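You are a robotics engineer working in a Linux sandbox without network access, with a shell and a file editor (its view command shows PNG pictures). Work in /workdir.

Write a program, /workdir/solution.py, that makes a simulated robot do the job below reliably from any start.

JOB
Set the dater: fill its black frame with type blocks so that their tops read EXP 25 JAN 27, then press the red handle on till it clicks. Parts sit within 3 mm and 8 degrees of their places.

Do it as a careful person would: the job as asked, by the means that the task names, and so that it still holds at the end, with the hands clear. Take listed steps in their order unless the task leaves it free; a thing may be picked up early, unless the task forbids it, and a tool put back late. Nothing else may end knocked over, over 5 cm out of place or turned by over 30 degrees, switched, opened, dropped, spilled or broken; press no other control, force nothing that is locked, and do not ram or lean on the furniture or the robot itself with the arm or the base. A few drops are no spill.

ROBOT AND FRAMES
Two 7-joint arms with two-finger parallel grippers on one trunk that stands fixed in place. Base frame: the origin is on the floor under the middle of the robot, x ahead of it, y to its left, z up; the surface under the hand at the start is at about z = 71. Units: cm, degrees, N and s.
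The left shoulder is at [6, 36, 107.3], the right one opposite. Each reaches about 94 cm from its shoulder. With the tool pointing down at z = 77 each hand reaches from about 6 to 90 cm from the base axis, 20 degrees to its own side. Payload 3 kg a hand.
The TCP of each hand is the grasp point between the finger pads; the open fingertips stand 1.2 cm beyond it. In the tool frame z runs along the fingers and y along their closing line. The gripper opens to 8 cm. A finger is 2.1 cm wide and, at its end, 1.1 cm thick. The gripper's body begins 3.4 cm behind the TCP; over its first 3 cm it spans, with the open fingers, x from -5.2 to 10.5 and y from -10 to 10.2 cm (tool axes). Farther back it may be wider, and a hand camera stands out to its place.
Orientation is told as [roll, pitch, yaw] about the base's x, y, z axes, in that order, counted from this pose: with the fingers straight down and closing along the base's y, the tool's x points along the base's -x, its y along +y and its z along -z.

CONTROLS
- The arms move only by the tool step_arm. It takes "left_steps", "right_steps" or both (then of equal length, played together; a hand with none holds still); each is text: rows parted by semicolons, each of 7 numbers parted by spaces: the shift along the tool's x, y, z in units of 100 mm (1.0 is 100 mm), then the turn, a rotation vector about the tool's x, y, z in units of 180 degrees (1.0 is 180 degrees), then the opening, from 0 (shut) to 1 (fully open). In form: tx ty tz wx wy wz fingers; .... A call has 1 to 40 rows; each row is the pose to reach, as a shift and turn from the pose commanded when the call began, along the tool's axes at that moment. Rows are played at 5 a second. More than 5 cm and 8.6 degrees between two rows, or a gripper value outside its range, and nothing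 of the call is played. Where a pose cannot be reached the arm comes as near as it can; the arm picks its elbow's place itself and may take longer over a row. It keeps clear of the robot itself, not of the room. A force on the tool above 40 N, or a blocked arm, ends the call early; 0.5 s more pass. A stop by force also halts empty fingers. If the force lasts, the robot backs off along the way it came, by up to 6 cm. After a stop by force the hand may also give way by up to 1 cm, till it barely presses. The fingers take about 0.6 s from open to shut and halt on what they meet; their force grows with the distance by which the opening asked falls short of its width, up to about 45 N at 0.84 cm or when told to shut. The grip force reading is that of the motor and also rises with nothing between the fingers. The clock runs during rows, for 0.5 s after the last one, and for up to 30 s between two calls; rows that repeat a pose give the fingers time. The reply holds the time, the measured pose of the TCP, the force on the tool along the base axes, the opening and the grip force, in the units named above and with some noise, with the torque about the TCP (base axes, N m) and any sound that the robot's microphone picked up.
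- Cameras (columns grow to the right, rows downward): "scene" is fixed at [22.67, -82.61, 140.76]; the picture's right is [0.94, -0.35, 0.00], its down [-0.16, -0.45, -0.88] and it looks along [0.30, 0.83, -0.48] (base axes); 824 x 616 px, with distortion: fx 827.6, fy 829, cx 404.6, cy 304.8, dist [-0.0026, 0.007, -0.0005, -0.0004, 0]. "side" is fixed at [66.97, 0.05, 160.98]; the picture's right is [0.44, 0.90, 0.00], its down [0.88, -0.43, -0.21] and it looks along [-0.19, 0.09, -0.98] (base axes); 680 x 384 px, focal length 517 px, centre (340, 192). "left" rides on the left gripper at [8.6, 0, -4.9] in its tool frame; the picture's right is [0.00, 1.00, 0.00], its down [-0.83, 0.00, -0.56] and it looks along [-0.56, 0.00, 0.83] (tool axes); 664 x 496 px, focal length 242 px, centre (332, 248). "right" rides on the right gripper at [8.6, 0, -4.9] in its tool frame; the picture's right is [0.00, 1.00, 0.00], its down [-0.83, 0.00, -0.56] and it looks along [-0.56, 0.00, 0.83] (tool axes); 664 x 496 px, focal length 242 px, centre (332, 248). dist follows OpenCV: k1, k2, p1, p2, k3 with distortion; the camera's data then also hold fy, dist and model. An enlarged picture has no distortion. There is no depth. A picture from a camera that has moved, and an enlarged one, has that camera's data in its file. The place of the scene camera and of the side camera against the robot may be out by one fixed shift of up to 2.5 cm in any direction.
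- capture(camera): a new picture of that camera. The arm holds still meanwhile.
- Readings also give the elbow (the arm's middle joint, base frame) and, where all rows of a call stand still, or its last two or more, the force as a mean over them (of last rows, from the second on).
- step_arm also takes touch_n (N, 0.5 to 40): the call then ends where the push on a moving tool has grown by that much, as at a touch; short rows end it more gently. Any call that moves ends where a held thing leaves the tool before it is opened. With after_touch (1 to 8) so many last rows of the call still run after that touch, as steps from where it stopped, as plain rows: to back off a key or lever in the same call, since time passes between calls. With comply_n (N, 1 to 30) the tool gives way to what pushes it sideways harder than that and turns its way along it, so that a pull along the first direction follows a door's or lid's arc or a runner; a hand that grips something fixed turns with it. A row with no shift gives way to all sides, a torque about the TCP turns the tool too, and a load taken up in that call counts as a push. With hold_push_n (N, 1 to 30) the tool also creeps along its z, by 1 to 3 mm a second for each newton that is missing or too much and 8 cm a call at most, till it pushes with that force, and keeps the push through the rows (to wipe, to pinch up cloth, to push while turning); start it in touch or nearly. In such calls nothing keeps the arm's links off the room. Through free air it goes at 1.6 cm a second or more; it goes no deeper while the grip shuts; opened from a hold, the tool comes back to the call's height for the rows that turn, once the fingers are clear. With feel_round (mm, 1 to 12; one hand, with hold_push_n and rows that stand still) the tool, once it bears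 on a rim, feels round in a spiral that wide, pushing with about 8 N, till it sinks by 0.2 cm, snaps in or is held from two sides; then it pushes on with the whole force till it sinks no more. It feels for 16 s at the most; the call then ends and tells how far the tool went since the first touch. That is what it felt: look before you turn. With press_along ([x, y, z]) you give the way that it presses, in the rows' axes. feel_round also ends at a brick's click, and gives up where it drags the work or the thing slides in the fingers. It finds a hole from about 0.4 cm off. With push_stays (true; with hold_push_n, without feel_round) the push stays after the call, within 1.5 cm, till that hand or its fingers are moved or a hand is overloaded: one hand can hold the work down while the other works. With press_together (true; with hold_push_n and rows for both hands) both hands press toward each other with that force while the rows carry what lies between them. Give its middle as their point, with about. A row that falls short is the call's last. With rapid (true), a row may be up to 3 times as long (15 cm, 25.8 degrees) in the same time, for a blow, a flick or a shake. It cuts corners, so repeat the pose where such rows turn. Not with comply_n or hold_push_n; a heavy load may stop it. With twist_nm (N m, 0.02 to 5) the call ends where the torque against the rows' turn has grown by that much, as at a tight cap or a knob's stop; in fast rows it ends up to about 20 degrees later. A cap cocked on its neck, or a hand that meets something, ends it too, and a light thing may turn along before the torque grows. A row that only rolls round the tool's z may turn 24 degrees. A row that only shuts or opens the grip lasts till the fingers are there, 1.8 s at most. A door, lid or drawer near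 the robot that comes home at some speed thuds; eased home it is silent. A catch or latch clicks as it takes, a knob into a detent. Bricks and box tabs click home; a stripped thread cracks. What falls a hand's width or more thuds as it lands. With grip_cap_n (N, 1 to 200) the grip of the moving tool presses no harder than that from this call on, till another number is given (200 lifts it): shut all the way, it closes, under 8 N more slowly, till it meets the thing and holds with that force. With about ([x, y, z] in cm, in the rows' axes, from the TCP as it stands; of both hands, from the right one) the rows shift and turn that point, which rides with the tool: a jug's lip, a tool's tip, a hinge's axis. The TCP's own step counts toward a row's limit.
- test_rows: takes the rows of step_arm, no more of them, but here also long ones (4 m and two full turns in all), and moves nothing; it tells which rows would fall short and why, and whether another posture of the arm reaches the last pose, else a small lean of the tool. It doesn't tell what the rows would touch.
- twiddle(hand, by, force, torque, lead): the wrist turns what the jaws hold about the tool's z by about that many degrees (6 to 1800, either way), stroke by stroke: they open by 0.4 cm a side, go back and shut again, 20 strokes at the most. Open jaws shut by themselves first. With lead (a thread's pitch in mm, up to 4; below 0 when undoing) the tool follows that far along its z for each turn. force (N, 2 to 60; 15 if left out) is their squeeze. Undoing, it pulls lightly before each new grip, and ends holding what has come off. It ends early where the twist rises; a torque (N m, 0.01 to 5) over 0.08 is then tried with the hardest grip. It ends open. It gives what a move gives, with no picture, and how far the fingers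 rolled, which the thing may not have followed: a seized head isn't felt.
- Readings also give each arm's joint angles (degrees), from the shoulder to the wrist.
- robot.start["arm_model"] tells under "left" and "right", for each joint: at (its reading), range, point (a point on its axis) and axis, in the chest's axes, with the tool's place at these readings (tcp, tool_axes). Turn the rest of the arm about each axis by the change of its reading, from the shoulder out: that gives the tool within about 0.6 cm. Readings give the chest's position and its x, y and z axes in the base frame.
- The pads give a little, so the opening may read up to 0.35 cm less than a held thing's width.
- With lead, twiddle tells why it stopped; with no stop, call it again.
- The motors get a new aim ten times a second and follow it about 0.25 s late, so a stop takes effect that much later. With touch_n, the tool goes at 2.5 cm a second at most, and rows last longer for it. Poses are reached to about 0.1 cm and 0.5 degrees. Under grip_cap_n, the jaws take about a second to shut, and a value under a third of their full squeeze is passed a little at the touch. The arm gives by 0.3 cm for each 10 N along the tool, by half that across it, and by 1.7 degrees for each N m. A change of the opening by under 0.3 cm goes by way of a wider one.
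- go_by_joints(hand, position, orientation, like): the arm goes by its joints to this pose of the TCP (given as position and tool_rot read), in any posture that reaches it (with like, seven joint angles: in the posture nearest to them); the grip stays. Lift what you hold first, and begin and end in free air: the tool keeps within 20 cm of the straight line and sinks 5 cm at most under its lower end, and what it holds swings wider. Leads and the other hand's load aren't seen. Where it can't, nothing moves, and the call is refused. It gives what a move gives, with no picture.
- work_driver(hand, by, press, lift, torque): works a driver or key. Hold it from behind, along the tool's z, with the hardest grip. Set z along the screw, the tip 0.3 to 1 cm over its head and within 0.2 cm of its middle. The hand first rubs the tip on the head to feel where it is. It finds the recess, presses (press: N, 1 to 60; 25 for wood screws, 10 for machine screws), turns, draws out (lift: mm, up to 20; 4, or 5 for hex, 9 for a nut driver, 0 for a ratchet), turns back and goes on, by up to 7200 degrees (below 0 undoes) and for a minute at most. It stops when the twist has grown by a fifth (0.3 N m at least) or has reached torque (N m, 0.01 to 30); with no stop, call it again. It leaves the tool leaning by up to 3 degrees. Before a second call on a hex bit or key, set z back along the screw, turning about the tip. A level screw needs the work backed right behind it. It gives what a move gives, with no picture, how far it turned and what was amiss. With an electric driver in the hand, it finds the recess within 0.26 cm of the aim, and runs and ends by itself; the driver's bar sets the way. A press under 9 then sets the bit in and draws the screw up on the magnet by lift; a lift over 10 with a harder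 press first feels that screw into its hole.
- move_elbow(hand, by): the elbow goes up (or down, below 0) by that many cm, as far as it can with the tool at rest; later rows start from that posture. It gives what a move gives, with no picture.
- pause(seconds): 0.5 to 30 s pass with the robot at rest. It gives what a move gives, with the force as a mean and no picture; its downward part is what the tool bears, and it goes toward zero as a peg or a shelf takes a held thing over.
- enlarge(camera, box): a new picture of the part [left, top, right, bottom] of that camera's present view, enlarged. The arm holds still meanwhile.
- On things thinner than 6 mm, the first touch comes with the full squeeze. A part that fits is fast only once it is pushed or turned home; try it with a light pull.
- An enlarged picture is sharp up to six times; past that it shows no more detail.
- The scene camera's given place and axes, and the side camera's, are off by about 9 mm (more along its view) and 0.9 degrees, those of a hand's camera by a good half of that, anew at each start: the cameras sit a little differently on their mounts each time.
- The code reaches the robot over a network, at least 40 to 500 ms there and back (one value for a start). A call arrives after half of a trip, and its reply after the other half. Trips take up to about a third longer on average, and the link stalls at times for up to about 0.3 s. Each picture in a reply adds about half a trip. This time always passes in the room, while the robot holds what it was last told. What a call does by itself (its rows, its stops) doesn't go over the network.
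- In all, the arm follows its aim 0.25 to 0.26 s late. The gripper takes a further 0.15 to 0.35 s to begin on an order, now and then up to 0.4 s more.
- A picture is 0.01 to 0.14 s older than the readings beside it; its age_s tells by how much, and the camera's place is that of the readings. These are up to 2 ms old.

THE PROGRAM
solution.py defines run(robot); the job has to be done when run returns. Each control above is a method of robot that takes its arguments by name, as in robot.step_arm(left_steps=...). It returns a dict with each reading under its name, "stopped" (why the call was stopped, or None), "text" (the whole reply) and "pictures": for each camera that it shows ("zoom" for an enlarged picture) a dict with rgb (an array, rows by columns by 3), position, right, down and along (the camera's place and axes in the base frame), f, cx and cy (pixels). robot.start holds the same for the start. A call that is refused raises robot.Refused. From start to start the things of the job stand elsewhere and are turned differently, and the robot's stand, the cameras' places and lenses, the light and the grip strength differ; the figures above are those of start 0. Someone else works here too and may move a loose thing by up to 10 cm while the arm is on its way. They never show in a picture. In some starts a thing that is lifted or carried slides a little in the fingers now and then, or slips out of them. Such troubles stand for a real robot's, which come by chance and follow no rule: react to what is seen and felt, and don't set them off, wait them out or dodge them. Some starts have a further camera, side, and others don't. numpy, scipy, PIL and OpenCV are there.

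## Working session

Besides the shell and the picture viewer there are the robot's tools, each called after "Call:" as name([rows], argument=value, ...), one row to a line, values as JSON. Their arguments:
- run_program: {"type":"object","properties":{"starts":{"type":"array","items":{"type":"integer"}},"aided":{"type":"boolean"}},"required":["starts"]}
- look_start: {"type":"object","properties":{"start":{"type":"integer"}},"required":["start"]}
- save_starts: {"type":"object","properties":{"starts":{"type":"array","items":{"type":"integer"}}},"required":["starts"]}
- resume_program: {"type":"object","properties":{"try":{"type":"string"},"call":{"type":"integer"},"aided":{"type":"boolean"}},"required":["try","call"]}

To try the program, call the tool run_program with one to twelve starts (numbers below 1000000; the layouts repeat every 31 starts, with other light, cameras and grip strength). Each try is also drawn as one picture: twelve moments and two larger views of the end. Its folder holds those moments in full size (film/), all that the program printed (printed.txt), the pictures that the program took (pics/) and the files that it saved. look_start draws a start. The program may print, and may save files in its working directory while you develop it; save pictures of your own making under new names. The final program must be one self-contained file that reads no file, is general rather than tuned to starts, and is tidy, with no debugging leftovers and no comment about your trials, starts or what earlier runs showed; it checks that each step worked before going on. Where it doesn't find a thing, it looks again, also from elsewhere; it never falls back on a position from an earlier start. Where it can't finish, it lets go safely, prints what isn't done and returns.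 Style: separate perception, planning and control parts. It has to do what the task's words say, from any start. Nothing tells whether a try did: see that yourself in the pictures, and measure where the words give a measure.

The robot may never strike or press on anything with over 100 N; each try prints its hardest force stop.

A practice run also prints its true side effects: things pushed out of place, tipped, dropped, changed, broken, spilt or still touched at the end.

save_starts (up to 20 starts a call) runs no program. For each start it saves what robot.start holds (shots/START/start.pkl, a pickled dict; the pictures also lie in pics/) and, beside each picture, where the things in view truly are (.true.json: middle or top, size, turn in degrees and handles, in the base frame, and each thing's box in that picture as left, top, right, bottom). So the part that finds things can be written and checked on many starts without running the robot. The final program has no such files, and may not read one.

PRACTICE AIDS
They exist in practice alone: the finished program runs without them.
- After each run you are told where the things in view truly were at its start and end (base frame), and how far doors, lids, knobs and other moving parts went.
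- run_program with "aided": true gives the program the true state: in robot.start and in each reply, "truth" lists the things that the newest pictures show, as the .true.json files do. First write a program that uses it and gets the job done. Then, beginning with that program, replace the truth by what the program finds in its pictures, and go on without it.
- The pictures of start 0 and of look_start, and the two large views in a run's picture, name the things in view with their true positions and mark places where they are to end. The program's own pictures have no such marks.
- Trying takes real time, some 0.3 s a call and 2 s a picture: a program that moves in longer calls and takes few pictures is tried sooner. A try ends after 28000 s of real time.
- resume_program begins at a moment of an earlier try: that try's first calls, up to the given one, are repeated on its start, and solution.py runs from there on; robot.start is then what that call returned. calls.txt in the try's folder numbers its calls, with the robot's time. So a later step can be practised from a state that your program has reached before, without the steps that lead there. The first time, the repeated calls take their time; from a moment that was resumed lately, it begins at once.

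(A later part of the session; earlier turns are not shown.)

```bash
cd /workdir && cat src/f_plan.py
```

```text
# ======================================================================================
# Planning
# ======================================================================================

HAND_LENGTH, WRIST_OFFSET, ARM_SPAN, WRIST_PLAY = 20.7, 8.8, 71.9, 150.0
WRIST_ROOM = 9.3  # the least height of the wrist's middle over the table
CAMERA_PLACE = np.array([8.6, 0.0, -4.9])
FINGER_TIP, PAD_MIDDLE, PAD_HALF = 1.2, 0.3, 0.9
STEEP_LEAN, MAX_LEAN, TIP_CLEARANCE = 43.0, 62.0, 0.16
LOW_CLUTTER, TALL_CLUTTER = 1.9, 4.0  # likely and possible heights where the table isn't bare
NEVER, SHUNNED = 1000.0, 30.0  # costs

FINGER_POINTS = np.vstack([
    lattice(np.linspace(-1.05, 1.05, 5), np.linspace(0, thickness, 4), [z])
    for z, thickness in ((FINGER_TIP, 1.3), (0.3, 1.4), (-0.6, 1.5), (-1.5, 2.1), (-2.3, 2.6))])
BODY_POINTS = np.vstack([
    lattice(np.linspace(-3.1, 3.1, 6), np.linspace(-10.25, 10.25, 17), [-3.45]),
    lattice([-3.1, 3.1], np.linspace(-10.25, 10.25, 17), [-4.8, -6.2, -7.6, -9.0]),
    lattice([-5.3, -4.2], [-1.4, 0, 1.4], [-4.6, -6.0, -7.4]),
    lattice([9.8], [-1.4, 0, 1.4], [-5.1]),
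    lattice([7.7, 11.1], [-1.4, 0, 1.4], [-6.5]),
    lattice([-4.6, 8.8], [-2.6, 0, 2.6], [-10.3, -12.0])])


def gripper_points(opening):
    finger = FINGER_POINTS + [0, opening / 2, 0]
    return np.vstack([finger, finger * [1, -1, 1], BODY_POINTS])


@dataclass(eq=False)
class Reach:
    """Which tool poses an arm can take. The methods take a pose or a stack of them."""

    shoulder: np.ndarray
    middle_roll: float  # the wrist's roll in the middle of its range

    def stretch_and_roll(self, tools):
        axis, back = tools[..., :3, 2], -tools[..., :3, 0]
        line = tools[..., :3, 3] - HAND_LENGTH * axis - self.shoulder
        along = np.sum(line * axis, axis=-1)
        across = line - along[..., None] * axis
        stretch = np.hypot(along, np.linalg.norm(across, axis=-1) - WRIST_OFFSET)
        roll = np.arctan2(np.sum(np.cross(back, across) * axis, -1), np.sum(back * across, -1))
        return stretch, wrap(np.degrees(roll) - self.middle_roll)

    def roll(self, tools):
        return self.stretch_and_roll(tools)[1]

    def wrist_sags(self, tools):
        """Whether the tool points so far outward that the wrist may sink too near the table."""
        aside = wrap(heading(tools[..., :3, 2]) - heading(tools[..., :3, 3] - self.shoulder))
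        lean = np.radians(lean_of(tools))
        wrist = tools[..., 2, 3] + HAND_LENGTH * np.cos(lean) - WRIST_OFFSET * np.sin(lean)
        return (wrist < TABLE_GUESS + WRIST_ROOM) & (np.abs(aside) < 44)

    def cost(self, tools):
        stretch, roll = self.stretch_and_roll(tools)
        spare, play = ARM_SPAN - stretch, WRIST_PLAY - np.abs(roll)
        return (0.6 * np.clip(2.0 - spare, 0, 2) + 0.04 * np.clip(25 - play, 0, 25)
                + NEVER * ((spare < 0.25) | (play < 0) | self.wrist_sags(tools)))

    def unwound(self, tool):
        """Yaw and lean of the tool, the yaw counted the way the wrist can turn."""
        yaw, lean = yaw_and_lean(tool[:3, :3] @ TOOL_DOWN)
        near = heading(tool[:3, 3] - self.shoulder) + self.middle_roll + self.roll(tool)
        return near + wrap(yaw - near), lean

    def line(self, start, goal, step):
        """Poses from start to goal, at most a step and 8 degrees apart."""
        (yaw, lean), (end_yaw, end_lean) = self.unwound(start), self.unwound(goal)
        angle = abs(end_yaw - yaw) + np.linalg.norm(end_lean - lean)
        count = int(np.ceil(max(distance(start, goal) / step, angle / min(8, 4 * step), 1)))
        return [tool_pose(start[:3, 3] + t * (goal[:3, 3] - start[:3, 3]),
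                          yaw + t * (end_yaw - yaw), lean + t * (end_lean - lean))
                for t in np.arange(1, count + 1) / count]

    def route(self, start, goal, points, floor, step):
        """Poses that go up, over and towards the goal, with the points above the floor."""
        top = raised(start, points, floor)
        rise = self.line(start, top, min(step, 2.0)) if distance(start, top) > 0.1 else []
        over = self.line(top, raised(goal, points, floor), step)
        return rise + [raised(pose, points, floor) for pose in over]


def raised(tool, points, floor):
    """The pose, lifted as far as it takes to have these points of the tool over the floor."""
    return shifted(tool, UP * max(0.0, floor - place_points(tool, points)[:, 2].min()))


def approach(tool, points, floor):
    """The pose over the floor from which the fingers come down on both sides of a part."""
    way = UP - tool[2, 1] * tool[:3, 1]
    return shifted(tool, way / way[2] * distance(raised(tool, points, floor), tool))


def camera_at(place, rot):
    """The pose of the tool, turned that way, that has its camera at a place."""
    return make_pose(rot, place - rot @ CAMERA_PLACE)


def lean_of(tools):
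    return 180 - tilt_of(tools)


class Obstacles:
    """Height maps of everything on the table but one part."""

    CELL = 0.1
    MARGINS = ((0.1, NEVER), (0.3, 2.5), (0.6, 0.7))  # each with the cost of not keeping it

    def __init__(self, scene, without=None):
        self.table = scene.table
        self.corner = np.array(WORK_MIDDLE) - WORK_REACH
        size = int(2 * WORK_REACH / self.CELL) + 1
        rest = slab(REST_SIZE) - UP * FRAME_SIZE[2]
        solids = [place_points(scene.frame, corners) for corners in (slab(FRAME_SIZE), rest)]
        solids += [place_points(part.pose, corners) for part in scene.parts
                   if part is not without for corners in part.solids()]
        self.heights = heights = np.full((size, size), scene.table, np.float32)
        for corners in sorted(solids, key=lambda each: each[:, 2].max()):
            cv2.fillConvexPoly(heights, self.footprint(corners), float(corners[:, 2].max()))
        self.maps = [cv2.dilate(heights, self.disc(margin)) + margin for margin, _ in self.MARGINS]

        clutter = cv2.resize(np.uint8(~scene.bare), (size, size), interpolation=cv2.INTER_NEAREST)
        if without is not None:
            cv2.fillConvexPoly(clutter, self.footprint(place_points(without.pose,
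                                                                    without.corners())), 0)
        self.clutter = cv2.morphologyEx(clutter, cv2.MORPH_OPEN, self.disc(0.6)) > 0
        self.room = self.CELL * ndimage.distance_transform_edt(
            ~self.clutter & (heights < scene.table + 0.1))

    def disc(self, radius):
        return cv2.getStructuringElement(cv2.MORPH_ELLIPSE, (2 * round(radius / self.CELL) + 1,) * 2)

    def footprint(self, corners):
        return cv2.convexHull(np.int32(np.round((corners[:, :2] - self.corner) / self.CELL)))

    def cells(self, points):
        index = np.int32((points[..., :2] - self.corner) / self.CELL + 0.5)
        index = np.clip(index, 0, len(self.clutter) - 1)
        return index[..., 1], index[..., 0]

    def cost(self, tools, openings):
        """How close the open gripper comes to things, for each pose of a stack."""
        costs = np.zeros(len(tools))
        for opening in np.unique(openings):
            chosen = openings == opening
            points = place_in_each(tools[chosen], gripper_points(opening))
            cells, z = self.cells(points), points[..., 2]
            over = np.where(self.clutter[cells], z - self.table, np.inf)
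            lowest, body = over.min(axis=1), over[:, -len(BODY_POINTS):].min(axis=1)
            costs[chosen] = (2.0 * (lowest < LOW_CLUTTER - 0.02)
                             + 12.0 * np.clip(LOW_CLUTTER - 0.7 - lowest, 0, None)
                             + 2.0 * np.clip(TALL_CLUTTER - body, 0, None))
            for heights, (_, cost) in zip(self.maps, self.MARGINS):
                costs[chosen] += cost * np.any(z < heights[cells], axis=1)
        return costs


@dataclass
class Grasps:
    """Tool poses in a part's axes, each with the width gripped, an opening and costs."""

    tools: np.ndarray
    holds: np.ndarray  # the same, once the pads have turned the part square to them
    widths: np.ndarray
    openings: np.ndarray
    costs: np.ndarray
    fitting_costs: np.ndarray  # added when the part is to go straight into its seat


def lowest_grip(rot, up, height):
    """How far over a lying block's middle the TCP is when the fingertips just clear the table."""
    return TIP_CLEARANCE - (FINGER_POINTS @ rot.T @ up).min() - height / 2


def side_grasps(width):
    """Grips on two opposite sides of a block, with the tool swung about its closing line."""
    pad = lattice(np.linspace(-0.8, 0.8, 9), [0], PAD_MIDDLE + np.linspace(-0.8, 0.8, 9))
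    for quarter, swing in product(range(4), range(-180, 180, 5)):
        side, gripped = (BLOCK_DEPTH, width) if quarter % 2 else (width, BLOCK_DEPTH)
        rot = turn((0, swing, 0)) @ TOOL_DOWN
        upright, way = abs(swing) < 25, np.sign(swing)
        offsets = np.arange(-2, 3) * 0.3
        if not upright:
            offsets = np.r_[offsets, way * (lowest_grip(rot, (way, 0, 0), side) + offsets[2:4])]
        depths = (0.4, 0.15, -0.2, -0.5, -0.8, -1.1, -1.5) if abs(swing) < 115 else (
            -0.5, -0.8, -1.1, -1.5, -1.8, -2.1)
        for x, z in product(offsets, depths):
            spots = pad @ rot.T + (x, 0, z)
            touch = spots[(np.abs(spots[:, 0]) < side / 2) & (np.abs(spots[:, 2] + 1.1) < 1.1)]
            area = len(touch) / len(pad) * (2 * PAD_HALF) ** 2
            if area < 1.1 or (upright and z < -0.3):
                continue
            cost = 1.2 * max(0, 2.0 - area) + 0.8 * abs(touch[:, 0].mean())
            cost += 3.0 * x * x * upright + 0.8 * (z > 0) + 2.0 * (z > 0.3)
            fitting = 6.0 * (quarter % 2) + 6.0 * (swing != 0) + 0.1 * abs(swing)
            fitting += 3.0 * (swing < -5) + NEVER * (abs(swing) > 20 or z < -0.3)
            askew = swing % 10 == 0 and abs(swing) <= 50 and x * swing <= 0 and -0.6 < z < 0.3
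            hold = level_pose((0, 0, 0), 90 * quarter) @ make_pose(rot, (x, 0, z))
            for twist in (0, 15, -15, 30, -30, 42, -42) if askew else (0,):
                tool = level_pose((0, 0, 0), twist) @ hold
                span = np.abs(direction(twist)[:2]) @ (gripped, side)
                for slack, extra in ((1.2, 0.0), (0.6, 1.0)):
                    yield (tool, hold, gripped, round(span + slack, 1),
                           cost + extra + 0.15 * abs(twist), fitting + NEVER * (twist != 0))


def end_grasps(width):
    """Grips on the top and the type of a block that lies on its side."""
    for quarter, yaw, swing in product(range(4), (90, -90), (-30, -15, 0, 15, 30)):
        lying = turn(UP * 90 * quarter) @ turn((0, 90, 0))
        rot, up = lying @ turn(UP * yaw) @ turn((0, swing, 0)) @ TOOL_DOWN, lying[:, 2]
        height = max(0.3, lowest_grip(rot, up, BLOCK_DEPTH if quarter % 2 else width))
        tool = make_pose(rot, up * height - UP * BLOCK_HEIGHT / 2)
        for slack, extra in ((1.2, 2.0), (0.6, 3.0)):
            yield tool, tool, BLOCK_HEIGHT, BLOCK_HEIGHT + slack, extra, NEVER


def foot_grasps(width):
    """Grips on the narrow foot of a block that is upside down."""
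    for quarter in range(4):
        gripped = width - 0.4 if quarter % 2 else BLOCK_DEPTH - 0.6
        tool = level_pose(-UP * (BLOCK_BODY + FINGER_TIP + 0.1), 90 * quarter)
        yield tool, tool, gripped, round(gripped + 1.2, 1), 4.0, NEVER


def handle_grasps():
    """Grips on the round knob; best with the fingers closing along the handle."""
    for yaw, swing in product(range(0, 360, 15), range(-45, 50, 5)):
        rot = turn(UP * yaw) @ turn((0, swing, 0)) @ TOOL_DOWN
        tool = make_pose(rot, UP * (KNOB_HEIGHT - 1.1) - rot[:, 2] * PAD_MIDDLE)
        askew = abs(yaw % 180 - 90)
        fitting = 0.04 * askew + 0.15 * abs(swing) + NEVER * (askew > 45 or abs(swing) > 35)
        for slack, extra in ((1.8, 0.0), (0.8, 1.0)):
            yield tool, tool, 2 * KNOB_RADIUS, 2 * KNOB_RADIUS + slack, extra, fitting


@lru_cache(None)
def grasps_of(name):
    width = block_width(name)
    rows = handle_grasps() if name == HANDLE else [
        *side_grasps(width), *end_grasps(width), *foot_grasps(width)]
    return Grasps(*map(np.array, zip(*rows)))


@lru_cache(None)
def resting_costs(name, up):
    """The cost of each grasp for a part that is to be put down with this axis of it upward."""
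    grasps = grasps_of(name)
    vertical = np.array(up) @ grasps.holds[:, :3]
    lowest = ((vertical[:, :3] @ gripper_points(4.0).T).min(axis=1) + vertical[:, 3]
              - (Part(name, None).corners() @ up).min())
    too_flat = -vertical[:, 2] < np.cos(np.radians(MAX_LEAN))
    return grasps.costs + 1.0 * (lowest < 0.3) + NEVER * (too_flat | (lowest < 0.12))


@dataclass
class Transfer:
    """One step for a part: into its seat, or to a place on the table from which it gets there.

    grasp and hold are the tool's pose in the part's axes before and after the fingers shut.
    With no width to grip, the part is dragged under the fingertips.
    """

    cost: float
    reach: Reach
    grasp: np.ndarray
    hold: np.ndarray
    width: float
    opening: float
    goal: np.ndarray
    final: bool

    def holds(self, part):
        """How the part may end up between the pads, from square to askew, with its width."""
        holds = [between(self.hold, self.grasp, share) for share in np.linspace(0, 1, 7)]
        spans = np.array([np.ptp(part.solids()[0] @ hold[:3, 1]) for hold in holds])
        return list(zip(holds, self.width + spans - spans[0]))


class Planner:
    """Finds ways to get one part into its seat, the best first."""

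    STOPOVER, TURNING = 7.0, (0.0, 14.0, 42.0)  # costs; of turning, by the quarter turns

    def __init__(self, scene, part, seat, fitter, helper, shunned=()):
        self.scene, self.part, self.seat = scene, part, seat
        self.fitter, self.helper, self.shunned = fitter, helper, shunned
        self.obstacles = Obstacles(scene, without=part)
        self.grasps = grasps_of(part.name)
        ends = (0, 180) if part.name == HANDLE else (0,)
        self.seats = [seat @ level_pose((0, 0, 0), yaw) for yaw in ends]
        self.seat_costs = [self.cost_in_seat(each) for each in self.seats]

    def cost_at(self, reach, tools, openings, costs):
        """Adds to the costs what it takes to hold these tool poses."""
        lean = lean_of(tools)
        costs = costs + reach.cost(tools) + 0.04 * lean + NEVER * (lean > MAX_LEAN)
        for tool in self.shunned:
            costs += SHUNNED * ((np.linalg.norm((tools - tool)[:, :3, 3], axis=1) < 5)
                                & (np.linalg.norm((tools - tool)[:, :3, :3], axis=(1, 2)) < 0.4))
        fine = costs < NEVER
        costs[fine] += self.obstacles.cost(tools[fine], openings[fine])
        return costs

    def crowding(self, seat):
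        """For each grasp, the cost of the shut fingers coming down near the next block's top."""
        tools = self.grasps.tools
        x, _, z = place_in_each(tools, FINGER_POINTS).transpose(2, 0, 1)
        gap = np.full(len(tools), np.inf)
        for other in self.scene.parts:
            if other is not self.part and distance(other.pose, seat) < 3.5:
                away = (np.linalg.inv(seat) @ other.pose)[0, 3]
                extent = np.where(z < 0.2, np.sign(away) * x, -np.inf).max(axis=1)
                gap = np.minimum(gap, abs(away) - block_width(other.name) / 2 - extent)
        return 14 * np.clip(0.25 - gap, 0, None) + NEVER * (gap < -0.12)

    def cost_in_seat(self, seat):
        tools = seat @ self.grasps.tools
        costs = self.grasps.fitting_costs + self.fitter.cost(tools) + self.crowding(seat)
        tips = (tools[:, 2, :3] @ FINGER_POINTS.T).min(axis=1) + tools[:, 2, 3]
        tools[:, 2, 3] += np.clip(self.scene.frame[2, 3] + 0.7 - tips, 0, None)
        return self.cost_at(self.fitter, tools, self.grasps.widths + 0.8, costs)

    def transfer(self, cost, reach, index, goal, final):
        grasps = self.grasps
        return Transfer(cost, reach, grasps.tools[index], grasps.holds[index], grasps.widths[index],
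                        grasps.openings[index], goal, final)

    def direct(self, pose):
        """Transfers from this pose straight into the seat."""
        found = []
        for seat, seat_costs in zip(self.seats, self.seat_costs):
            fit = np.flatnonzero(seat_costs < NEVER)
            costs = self.cost_at(self.fitter, pose @ self.grasps.tools[fit],
                                 self.grasps.openings[fit], (self.grasps.costs + seat_costs)[fit])
            found += [self.transfer(cost, self.fitter, index, seat, True)
                      for index, cost in zip(fit, costs) if cost < NEVER]
        return sorted(found, key=lambda each: each.cost)

    def resting_poses(self, rot, source):
        """Free places on the table for the part, lying that way up, and their costs."""
        turns = np.array([level_pose((0, 0, 0), yaw) @ make_pose(rot) for yaw in range(0, 360, 20)])
        spots = plane_grid(WORK_MIDDLE, WORK_REACH - 5, 1.5, self.scene.table).reshape(-1, 3)
        away = np.linalg.norm(spots[:, :2] - self.fitter.shoulder[:2], axis=1)
        room = self.obstacles.room[self.obstacles.cells(spots)]
        costs = (0.04 * np.linalg.norm(spots - source, axis=1) + 0.8 * np.clip(4.5 - room, 0, None)
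                 + 0.04 * np.linalg.norm(spots - self.seat[:3, 3], axis=1)
                 + 0.15 * np.clip(away - 72, 0, None) + NEVER * (room < 2.2))
        roomy = np.argsort(costs + np.clip(12 - room, 0, None))[:150:5]
        best = [i for i in np.union1d(np.argsort(costs)[:80], roomy) if costs[i] < NEVER]
        poses = np.tile(turns, (len(best), 1, 1))
        poses[:, :3, 3] = np.repeat(spots[best], len(turns), axis=0)
        poses[:, 2, 3] -= (self.part.corners() @ rot[2]).min()
        outline = np.vstack([t * self.part.corners() for t in (0.3, 0.6, 1.0)])
        cells = self.obstacles.cells(place_in_each(poses, outline))
        gap = self.obstacles.room[cells].min(axis=1, initial=np.inf)
        costs = np.repeat(costs[best], len(turns)) + 1.5 * np.clip(1.5 - gap, 0, None)
        return poses[gap > 0.6], costs[gap > 0.6]

    def place_aside(self, reach, hold, opening):
        """A free place on which to put the held part down, or None."""
        pose = self.part.pose
        rests, costs = self.resting_poses(nearest_way_up(pose), pose[:3, 3])
        costs += 0.3 * (3 - np.sum(rests[:, :3, :3] * pose[:3, :3], axis=(1, 2)))
        costs = self.cost_at(reach, rests @ hold, np.full(len(rests), opening), costs)
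        return rests[costs.argmin()] if np.any(costs < NEVER) else None

    def pick_costs(self, reach, pose, rot):
        """The cost of each grasp at this pose, if the part is to be put down that way up."""
        costs = resting_costs(self.part.name, tuple(rot[2])) + 2.5 * (reach is self.helper)
        fine = costs < NEVER
        costs[fine] = self.cost_at(reach, pose @ self.grasps.tools[fine],
                                   self.grasps.openings[fine], costs[fine])
        return costs

    def by_stopover(self, rot):
        """Transfers onto the table, that way up, to places from which there is a way on."""
        pose = self.part.pose
        rests, rest_costs = self.resting_poses(rot, pose[:3, 3])
        rest_costs += 0.15 * (3 - np.sum(rests[:, :3, :3] * pose[:3, :3], axis=(1, 2)))
        options = []
        for reach in (self.fitter, self.helper):
            costs = self.pick_costs(reach, pose, rot)
            kinds = {}
            for i in np.argsort(costs)[:np.count_nonzero(costs < NEVER)]:
                kinds.setdefault(tuple(np.round(self.grasps.tools[i, :3, :3], 2).ravel()), i)
            for i in list(kinds.values())[:8]:
                totals = self.cost_at(reach, rests @ self.grasps.holds[i],
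                                      np.full(len(rests), self.grasps.openings[i]),
                                      rest_costs + costs[i] + self.STOPOVER)
                options += [self.transfer(totals[j], reach, i, rests[j], False)
                            for j in np.argsort(totals)[:150] if totals[j] < NEVER]
        found, onward_costs = [], {}
        for option in sorted(options, key=lambda each: each.cost):
            key = option.goal.tobytes()
            if key not in onward_costs and len(onward_costs) < (80 if rot is STANDING else 30):
                onward_costs[key] = self.onward_cost(option.goal)
            option.cost += onward_costs.get(key, NEVER)
            found += [option] if option.cost < NEVER else []
        return found

    def onward_cost(self, pose):
        """The cost of getting the part from this pose into its seat; a guess unless it stands."""
        if quarter_turns(pose) == 0:
            return min([each.cost for each in self.direct(pose)], default=NEVER)
        pose = laid_flat(self.part, pose, self.scene.table)
        turning = min(self.pick_costs(reach, pose, rot).min()
                      for reach, rot in product((self.fitter, self.helper), next_ways_up(pose)))
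        moving = self.cost_of_taking(pose) + 2 * self.STOPOVER
        return self.TURNING[quarter_turns(pose)] + min(turning, moving)

    def drag_ways(self):
        """Shifts over the table that take the part to where there is more room, with costs."""
        obstacles, corners = self.obstacles, place_points(self.part.pose, self.part.corners())
        middle = corners.mean(axis=0)
        outline = np.vstack([middle + t * (corners - middle) for t in (0.3, 0.6, 0.9)])
        shifts = np.array([length * direction(yaw) for yaw in range(0, 360, 15)
                           for length in (2, 4, 6.5, 9)])
        steps = np.linspace(0.1, 1, 12)[:, None, None, None] * shifts[:, None]
        swept, ends = obstacles.cells(outline + steps), obstacles.cells(middle + shifts)
        costs = (0.2 * np.linalg.norm(shifts, axis=1) + 20 * obstacles.clutter[swept].mean((0, 2))
                 + np.clip(4.0 - obstacles.room[ends], 0, None) + NEVER * (obstacles.room[ends] < 1)
                 + NEVER * (obstacles.heights[swept] > corners[:, 2].min() + 0.3).any((0, 2)))
        return [(shifts[i], costs[i]) for i in np.argsort(costs)[:25] if costs[i] < NEVER]

    def cost_of_taking(self, pose):
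        return self.pick_costs(self.fitter, pose, nearest_way_up(pose)).min()

    def by_dragging(self):
        """Transfers that pull a hemmed-in part, under the fingertips, to where it can be taken."""
        pose, found = self.part.pose, []
        body = place_points(pose, self.part.solids()[0])
        tip = (*body.mean(axis=0)[:2], place_points(pose, self.part.corners())[:, 2].max())
        tools = np.array([tool_pose(tip + UP * FINGER_TIP, yaw) for yaw in range(0, 360, 15)])
        for shift, cost in self.drag_ways():
            goal = shifted(pose, shift)
            costs = np.full(len(tools), cost + self.cost_of_taking(goal))
            for share in (0, 0.5, 1):
                costs = self.cost_at(self.fitter, make_pose(position=share * shift) @ tools,
                                     np.zeros(len(tools)), costs)
            grasp = np.linalg.inv(pose) @ tools[costs.argmin()]
            found.append(Transfer(costs.min(), self.fitter, grasp, grasp, 0, 0, goal, False))
        return found

    def transfers(self):
        """Into the seat; else to a free place, turned more upright or as it is; else dragged."""
        pose, found = self.part.pose, self.direct(self.part.pose)
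        if not found or found[0].cost > self.STOPOVER:
            for rot in next_ways_up(pose):
                found += self.by_stopover(rot)
        usual = self.TURNING[quarter_turns(pose)] + 2 * self.STOPOVER
        if quarter_turns(pose) and all(each.cost > usual for each in found):
            found += self.by_stopover(nearest_way_up(pose))
        if self.part.name != HANDLE and all(each.cost > usual + self.STOPOVER for each in found):
            worth = min(self.cost_of_taking(pose) - self.STOPOVER, NEVER) if found else NEVER
            found = [each for each in self.by_dragging() if each.cost < worth] or found
        return sorted(found, key=lambda each: each.cost)


def next_ways_up(pose):
    return TOPPLING if quarter_turns(pose) == 2 else [STANDING]


def viewpoints(reach, target, floor, near, slant, span, avoid=(), facing=None):
    """Tool poses from which the camera sees a point, the best first.

    The tool should be turned much as in the pose near. The camera should look from about
    that far off the vertical (slant) and that far away (span), not along a direction to
    avoid, and onto a face that looks the given way.
    """
    trials = lattice(range(0, 360, 15), (-20, 0, 15, 30, 42), (-18, 0, 18), (0, 12, 22, 32, 42),
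                     (span, 1.3 * span, 1.7 * span, 2.3 * span))
    yaw, pitch, roll, off_axis, away = trials.T
    rots = Rotation.from_euler("ZYX", np.c_[yaw, -pitch, roll], degrees=True).as_matrix() @ TOOL_DOWN
    sight = np.c_[-np.sin(np.radians(off_axis)), 0 * away, np.cos(np.radians(off_axis))]
    rays = np.einsum("nij,nj->ni", rots, sight)
    tools = np.tile(np.eye(4), (len(rots), 1, 1))
    tools[:, :3, :3] = rots
    tools[:, :3, 3] = target - rays * away[:, None] - rots @ CAMERA_PLACE
    lowest = (rots[:, 2] @ gripper_points(5.0).T).min(axis=1) + tools[:, 2, 3]
    turned = np.abs(reach.roll(tools) - reach.roll(near))
    costs = (reach.cost(tools) + NEVER * (lowest < floor) + 5 * (away / span - 1) + 0.01 * turned
             + 0.12 * np.abs(np.degrees(np.arccos(np.minimum(-rays[:, 2], 1))) - slant)
             + 0.06 * lean_of(tools))
    if facing is not None:
        oblique = np.degrees(np.arccos(np.clip(-rays @ facing, -1, 1)))
        costs += 0.3 * np.clip(np.abs(oblique - 38) - 15, 0, None)
    for ray in avoid:
        costs += 12 * np.exp(-np.sum((rays - ray) ** 2, axis=1) / 0.55 ** 2)
    return [tools[i] for i in np.argsort(costs)[:40:4] if costs[i] < NEVER]
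```

```bash
cd /workdir && cat src/d_shapes.py src/e_scene.py
```

```text
# ---- Frame and handle ----------------------------------------------------------------

LEVEL_LEEWAY = (3, 3, 0.01, 0.05, 0.05, 20)
FREE_LEEWAY = (3, 3, 1, 4, 4, 20)
HELD_LEEWAY = (0.1, 0.1, 0.1, 1, 1, 8)
HANDLE_AGREES = 0.5


def plane_grid(middle, reach, step, height):
    """A level square of points; x grows along the columns, y along the rows."""
    ticks = np.arange(-reach, reach + step / 2, step)
    x, y = np.meshgrid(ticks + middle[0], ticks + middle[1])
    return np.stack([x, y, np.full_like(x, height)], axis=-1)


def find_oblong(view, inside, around, size, middle, reach, height):
    """The level oblong that best has the one look inside and the other around it."""
    step = 0.3
    grid = plane_grid(middle, reach + 9, step, height)
    pixels = view.project(grid)
    inside, around = (np.float32((np.clip(sample(look, pixels), 0, 1) - 0.5) * view.holds(pixels))
                      for look in (inside, around))
    patch = plane_grid((0, 0), 9, step, 0)
    best = (-1.0, None)
    for yaw in range(0, 180, 3):
        beyond = (np.abs(patch @ turn(UP * yaw))[..., :2] - np.array(size[:2]) / 2).max(axis=-1)
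        core, ring = np.float32(beyond < 0), np.float32((beyond > 0.2) & (beyond < 1.1))
        scores = (cv2.matchTemplate(inside, core / core.sum(), cv2.TM_CCORR)
                  + cv2.matchTemplate(around, ring / ring.sum(), cv2.TM_CCORR))
        if scores.max() > best[0]:
            row, column = np.add(np.unravel_index(scores.argmax(), scores.shape), len(patch) // 2)
            best = scores.max(), level_pose(grid[row, column], yaw)
    return best


def silhouette(view, pose, size):
    """Points along the outline of a box, in its own axes, and the edges' directions."""
    half = np.array(size) / 2
    eye = place_points(np.linalg.inv(pose), view.pose[:3, 3]) + UP * half[2]
    points, edges = [], []
    for axis, signs in product(range(3), product((1, -1), repeat=2)):
        across = [other for other in range(3) if other != axis]
        if np.count_nonzero(eye[across] * signs > half[across]) == 1:
            line = np.zeros((int(np.clip(size[axis] * 6, 6, 36)), 3))
            line[:, axis] = np.linspace(0.2 - half[axis], half[axis] - 0.2, len(line))
            line[:, across] = half[across] * signs
            points.extend(line - UP * half[2])
            edges.extend([np.eye(3)[axis]] * len(line))
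    return np.array(points), np.array(edges)


class Outline:
    """Where a look drops off in a picture, within reach of the outline of a box."""

    def __init__(self, view, look, pose, size, reach):
        points, edges = silhouette(view, pose, size)
        pixels = view.project(place_points(pose, points))
        along = unit(view.project(place_points(pose, points + 0.1 * edges)) - pixels)
        normals = along[:, ::-1] * [1, -1]
        normals *= np.sign(np.sum(normals * (pixels - pixels.mean(axis=0)), axis=1))[:, None]
        scale = view.f / distance(view.pose, pose)
        offsets = np.arange(-reach * scale - 3, reach * scale + 3, 0.25)
        profiles = sample(look, pixels[:, None] + normals[:, None] * offsets[:, None])
        drop = -ndimage.gaussian_filter1d(np.clip(profiles, 0, 1), 5, axis=1, order=1)
        targets = pixels + normals * offsets[drop.argmax(axis=1), None]
        found = (drop.max(axis=1) > 0.012) & view.holds(pixels, 3)
        self.view, self.scale, self.sought = view, scale, len(points)
        self.points, self.normals, self.targets = points[found], normals[found], targets[found]

    def misses(self, pose):
        seen = self.view.project(place_points(pose, self.points))
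        return np.sum((seen - self.targets) * self.normals, axis=1) / self.scale

    def agreed(self, pose):
        return np.count_nonzero(np.abs(self.misses(pose)) < 0.04 + 1 / self.scale) / self.sought


def fit_outline(looks, pose, size, leeway, reaches):
    """Moves a box till its outline lies where the look of each view drops off.

    leeway tells how far it may be off in each of its six freedoms. Returns the pose and
    the share of the outline that agrees.
    """
    start, six = pose, np.zeros(6)
    for reach in reaches:
        outlines = [Outline(view, look, pose, size, reach) for view, look in looks.items()]
        if sum(len(each.points) for each in outlines) < 20:
            return pose, 0.0

        def residuals(six):
            misses = np.concatenate([each.misses(start @ small_pose(six)) for each in outlines])
            misses /= 0.02 + 0.15 * reach
            return np.r_[np.sign(misses) * np.sqrt(np.log1p(misses ** 2)), six / leeway]

        six = least_squares(residuals, six).x
        pose = start @ small_pose(six)
    return pose, np.mean([each.agreed(pose) for each in outlines])


def spot_frame(view, middle, reach, table):
    """A score and a rough pose of the dark frame in its wooden rest."""
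    brown = view.brownness()
    dark = 2.2 - 3.2 * view.rgb[..., 0] / np.percentile(view.rgb[..., 0], 70)
    return find_oblong(view, dark, 5 * brown, FRAME_SIZE, middle, reach, table + FRAME_TOP - 0.4)


def measure_frame(view, middle, table):
    """The frame's pose from a picture taken right above it, or None."""
    brown = view.brownness()
    score, pose = find_oblong(view, 1 - 5 * brown, 5 * brown, FRAME_SIZE, middle, 4,
                              table + FRAME_TOP)
    if score < 0.25:
        return None
    leeway = (3, 3, 1, 0.01, 0.01, 10)
    pose, agreed = fit_outline({view: 1 - 3.5 * brown}, pose, FRAME_SIZE, leeway, (0.45, 0.3, 0.15))
    if agreed < 0.6:
        return None
    x = np.arange(-6.5, 6.5, 0.02)
    strip = np.stack(np.broadcast_arrays(x, np.linspace(-0.7, 0.7, 15)[:, None], 0), axis=-1)
    colour = np.log(sample(view.rgb, view.project(place_points(pose, strip))).mean(axis=0) + 10)
    ridges = np.abs(ndimage.gaussian_filter1d(colour[:, 2], 3, order=2))
    drawn = np.abs(x[:, None] - DIVIDERS).min(axis=1) < 0.3
    flipped = ridges[drawn[::-1] & ~drawn].mean() > ridges[drawn & ~drawn[::-1]].mean()
    return pose @ level_pose((0, 0, 0), 180) if flipped else pose


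def red_looks(views):
    return {view: 4 * view.redness() for view in views}


def fit_handle(view, guess, leeway):
    """The handle's pose, starting from a guess at it, and the share of its outline that agrees."""
    looks, best = red_looks([view]), (guess, 0.0)
    for twist in (0, 12, -12, 25, -25):
        fit = fit_outline(looks, guess @ level_pose((0, 0, 0), twist), HANDLE_SIZE, leeway,
                          (1.5, 0.8, 0.4, 0.15))
        best = max(best, fit, key=lambda each: each[1])
        if best[1] > 0.7:
            break
    return best


def find_handle(view, middle, reach, heights):
    """The handle's pose, level at one of these heights if that fits about as well, or None."""
    red = 5 * view.redness() - 0.1
    best, most = None, 0.0
    for height in heights:
        score, guess = find_oblong(view, red, 1 - red, HANDLE_SIZE, middle, reach, height - 0.3)
        if score > 0.3:
            for leeway, handicap in ((LEVEL_LEEWAY, 0.0), (FREE_LEEWAY, 0.18)):
                pose, agreed = fit_handle(view, shifted(guess, 0.3 * UP), leeway)
                if agreed > max(HANDLE_AGREES, most + handicap):
                    best, most = pose, agreed - handicap
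    return best


# ---- Blocks whose label is hidden, told by their red type ----------------------------

FLIP = make_pose(UPTURNED, -UP * BLOCK_HEIGHT)  # from a block's top to its type, and back
TYPE_AGREES = 0.72


def type_size(text):
    return block_width(text) - 0.5, BLOCK_DEPTH - 0.7, 0.3


def faces(poses, view):
    """Whether the z axis of a pose, or of each of a stack, points toward the camera."""
    return np.sum(unit(view.pose[:3, 3] - poses[..., :3, 3]) * poses[..., :3, 2], axis=-1) > 0.2


def red_spots(looks, area, table):
    """The places just over the table where two views show a red patch of about that area."""
    rays, places = [], []
    for view, look in looks.items():
        _, _, stats, middles = cv2.connectedComponentsWithStats(np.uint8(look > 0.5))
        for pixels, spot in zip(stats[:, cv2.CC_STAT_AREA], view.on_plane(middles, table + 2)):
            scale = view.f / np.linalg.norm(spot - view.pose[:3, 3])
            if 0.35 < pixels / scale ** 2 / area < 2.2:
                rays.append((view.pose[:3, 3], spot))
    crossings = [crossing(*a, *b) for a, b in combinations(rays, 2)
                 if np.linalg.norm(a[0] - b[0]) > 6]
    for place, miss in sorted(crossings, key=lambda each: each[1]):
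        if (miss < 0.3 and 0 < place[2] - table < 7
                and all(np.linalg.norm(place - other) > 0.4 for other in places)):
            places.append(place)
    return places


def likely_types(looks, place, size):
    """The few poses of a type with its middle here that best cover the red of the views."""
    poses = np.tile(np.eye(4), (4000, 1, 1))
    poses[:, :3, :3] = Rotation.random(len(poses), random_state=0).as_matrix()
    poses[:, :3, 3] = place + poses[:, :3, 2] * size[2] / 2
    spread = lattice((-1, 0, 1), (-1, -0.5, 0, 0.5, 1), [0])
    inner = spread * (np.array(size) / 2 - 0.1)
    outer = spread[np.abs(spread).max(axis=1) == 1] * (np.array(size) / 2 + 0.15)
    scores = np.zeros(len(poses))
    for view, look in looks.items():
        face, front, rear = (
            sample(np.clip(look, 0, 1), view.project(place_in_each(poses, points)))
            for points in (inner, outer, outer - UP * size[2]))
        covered = face.mean(axis=1) - np.minimum(front, rear).mean(axis=1)
        scores += faces(poses, view) * np.clip(covered - 0.5, 0, None)
    return poses[np.argsort(-scores)[:5]]


def hidden_blocks(views, text, table):
    """The poses, or those poses end for end, of such blocks as show their type in two views."""
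    looks, size, fits = red_looks(views), type_size(text), []
    for place in red_spots(looks, size[0] * size[1], table):
        for guess in likely_types(looks, place, size):
            showing = {view: look for view, look in looks.items() if faces(guess, view)
                       and sample(look, [[view.project(place)]]) > 0.5}
            if len(showing) > 1:
                pose, agreed = fit_outline(showing, guess, size, (1, 1, 1, 20, 20, 20),
                                           (0.25, 0.15, 0.1))
                fits += [(agreed + 0.05 * len(showing), pose @ FLIP)] * int(agreed > TYPE_AGREES)
    return [pose for _, pose in sorted(fits, key=lambda fit: -fit[0])]


def shows_type(view, block):
    """Whether the view shows the block's type where it is believed to be."""
    guess = block.pose @ FLIP
    if not faces(guess, view):
        return False
    pose, agreed = fit_outline(red_looks([view]), guess, type_size(block.name),
                               (0.1, 0.1, 0.1, 2, 2, 2), (0.3, 0.1))
    return agreed > TYPE_AGREES and is_near(pose, guess, 0.35, 12)


# ---- The table -----------------------------------------------------------------------


def bare_table(view, grid, seeds):
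    """Where on the grid the picture shows the plain surface that most seeds lie on."""
    pixels = view.project(grid)
    rgb = np.log(cv2.GaussianBlur(sample(view.rgb, pixels), (0, 0), 1.0) + 8)
    light = rgb.mean(axis=-1)
    tint = rgb - light[..., None]
    slope = np.hypot(*np.gradient(light, grid[0, 1, 0] - grid[0, 0, 0]))
    seen = view.holds(pixels, 3)
    smooth = seen & (slope < 0.11)
    grey = seeds & smooth & (np.linalg.norm(tint, axis=-1) < 0.2)
    if grey.sum() < 30:
        return np.zeros_like(seen)
    alike = seen & (np.linalg.norm(tint - np.median(tint[grey], axis=0), axis=-1) < 0.05)
    patches, _ = ndimage.label(ndimage.binary_opening(smooth & alike, iterations=2))
    votes = np.bincount(patches[grey], minlength=2)
    table = patches == 1 + votes[1:].argmax()
    cells, nearest = ndimage.distance_transform_edt(~table, return_indices=True)
    shade = light - light[tuple(nearest)]
    return alike & (cells < 5) & (shade > -0.5) & (shade < 0.06)


# ---- What is known of the scene ------------------------------------------------------

WORK_MIDDLE, WORK_REACH, FLOOR_CELL = (65.0, 0.0), 45.0, 0.25
CLOSE_LOOK = 25.0  # pixels to the cm
HEADROOM = 1.0


def calibrate(mount, sightings):
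    """Finds how the camera sits from blocks seen in several poses; returns those blocks."""
    groups = []
    for sighting in sorted(sightings, key=lambda each: -each.resolution):
        pose = label_pose(sighting)
        for part, members in groups:
            if part.name == sighting.text and distance(part.pose, pose) < 2.5:
                members.append(sighting)
                break
        else:
            groups.append((Part(sighting.text, pose, sighting.resolution), [sighting]))
    groups = [(part, members) for part, members in groups
              if any(angle_between(each.view.told, members[0].view.told) > 15 for each in members)]

    def residuals(values):
        mount.error = small_pose(values[:6])
        misses = [values[:6] / 0.6]
        for (part, members), six in zip(groups, values[6:].reshape(-1, 6)):
            pose = part.pose @ small_pose(six)
            misses.extend(each.residuals(pose) for each in members)
        return np.concatenate(misses)

    values = np.zeros(6 + 6 * len(groups))
    for loss, scale in (("soft_l1", 10.0), ("cauchy", 2.5)):
        fit = least_squares(residuals, values, loss=loss, f_scale=scale, x_scale="jac", max_nfev=40)
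        values = fit.x
    mount.error = small_pose(values[:6])
    mount.doubt = np.sqrt(np.diag(np.linalg.pinv(fit.jac.T @ fit.jac))[:3].sum())
    for (part, _), six in zip(groups, values[6:].reshape(-1, 6)):
        part.pose = part.pose @ small_pose(six)
    return [part for part, _ in groups]


class Scene:
    """The table, the frame and the parts that are not in a hand, as they were last seen."""

    def __init__(self):
        self.table = TABLE_GUESS
        self.frame = None
        self.parts = []
        self.bare = np.zeros(self.floor_grid().shape[:2], bool)

    def floor_grid(self):
        return plane_grid(WORK_MIDDLE, WORK_REACH, FLOOR_CELL, self.table)

    def named(self, name):
        return [part for part in self.parts if part.name == name]

    def forget(self, part):
        self.parts = [other for other in self.parts if other is not part]

    def note_frame(self, pose):
        """Takes in the frame's pose; the first one also tells the table's height."""
        if self.frame is None:
            self.table, self.frame = pose[2, 3] - FRAME_TOP, pose
        self.frame = same_way_round(pose, self.frame)

    def block_pose(self, sighting):
        """The pose of a sighted block, made surer by the heights at which blocks rest."""
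        pose = label_pose(sighting)
        pixel = sighting.view.project(pose[:3, 3])
        flat = laid_flat(Part(sighting.text, pose), pose, self.table)
        if is_near(flat, pose, 0.2, 2.5):
            pose, height = flat, flat[2, 3]
        elif tilt_of(pose) < 30 and sighting.resolution < CLOSE_LOOK:
            height = self.table + np.clip(pose[2, 3] - self.table, BLOCK_HEIGHT, BLOCK_HEIGHT + 0.6)
        else:
            return pose
        return make_pose(pose[:3, :3], sighting.view.on_plane(pixel, height))

    def note_blocks(self, sightings):
        """Takes in the sightings of one picture and returns the blocks they belong to."""
        seen = []
        for sighting in sightings:
            pose = self.block_pose(sighting)
            alike = [block for block in self.named(sighting.text)
                     if block not in seen and distance(block.pose, pose) < 2.5]
            block = min(alike, key=lambda each: distance(each.pose, pose), default=None)
            if block is None:
                block = Part(sighting.text, pose)
                self.parts.append(block)
            if sighting.resolution > min(0.7 * block.resolution, CLOSE_LOOK):
                block.pose, block.resolution = pose, sighting.resolution
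            seen.append(block)
        return seen

    def note_hidden(self, views, text):
        """Takes in a block that is not yet known and shows its type rather than its label."""
        for pose in hidden_blocks(views, text, self.table):
            if all(distance(part.pose @ FLIP, pose @ FLIP) > 1 for part in self.parts):
                self.parts.append(Part(text, pose))
                return

    def note_handle(self, view, middle, reach):
        """Takes in the handle if the picture shows it that near to a place; tells whether."""
        heights = self.table + HANDLE_SIZE[2], self.seat(None)[2, 3]
        pose = find_handle(view, middle, reach, heights)
        if pose is not None:
            if not self.named(HANDLE):
                self.parts.append(Part(HANDLE, pose))
            handle, = self.named(HANDLE)
            handle.pose = same_way_round(pose, handle.pose)
        return pose is not None

    def note_bare_table(self, views):
        grid = self.floor_grid()
        seeds = np.zeros_like(self.bare)
        for pose in [part.pose for part in self.parts] + [self.frame]:
            seeds |= np.linalg.norm(grid[..., :2] - pose[:2, 3], axis=-1) < 6
        self.bare = np.zeros_like(seeds)
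        for view in views:
            self.bare |= bare_table(view, grid, seeds)

    def note_clutter(self, place):
        self.bare &= np.linalg.norm((self.floor_grid() - place)[..., :2], axis=-1) > 3

    def seat(self, pocket):
        """The pose that the block of this pocket is to end in; with no pocket, the handle."""
        if pocket is None:
            return self.frame @ make_pose(position=(0, 0, SEATED_HANDLE))
        return self.frame @ make_pose(position=(POCKETS[pocket][1], 0, SEATED_BLOCK))

    def seated(self, pocket):
        """The right part for this seat, if it sits in it."""
        seat = self.seat(pocket)
        for part in self.named(name_for(pocket)):
            pose = same_way_round(part.pose, seat) if pocket is None else part.pose
            if is_near(pose, seat, 0.28, 6):
                return part
        return None

    def loose(self, pocket):
        """The nearest part that belongs in this seat and is not in a seat yet."""
        placed = [self.seated(each) for each in range(len(POCKETS))]
        return min((part for part in self.named(name_for(pocket)) if part not in placed),
                   key=lambda part: distance(part.pose, self.seat(pocket)), default=None)

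    def floor(self, held=None):
        """The height that a hand, and what it holds, travels above."""
        tops = [place_points(part.pose, part.corners())[:, 2].max() for part in self.parts]
        if held is None or held.name != HANDLE:
            tops.append(self.table + HANDLE_SIZE[2] + KNOB_HEIGHT)
        return max(tops + [self.table + FRAME_TOP + SEATED_BLOCK]) + HEADROOM

    def search_places(self, first):
        """Places among the things of the job, in the order in which to search them."""
        things = np.array([pose[:3, 3] for pose in [self.frame] + [p.pose for p in self.parts]])
        first = np.r_[(things.mean(axis=0) if first is None else first)[:2], self.table + 2]
        places = plane_grid(first, 52, 13, self.table + 2).reshape(-1, 3)
        places = [place for place in places if np.allclose(place, first)
                  or np.linalg.norm(things - place, axis=1).min() < 15]
        return sorted(places, key=lambda place: np.linalg.norm(place - first))
```

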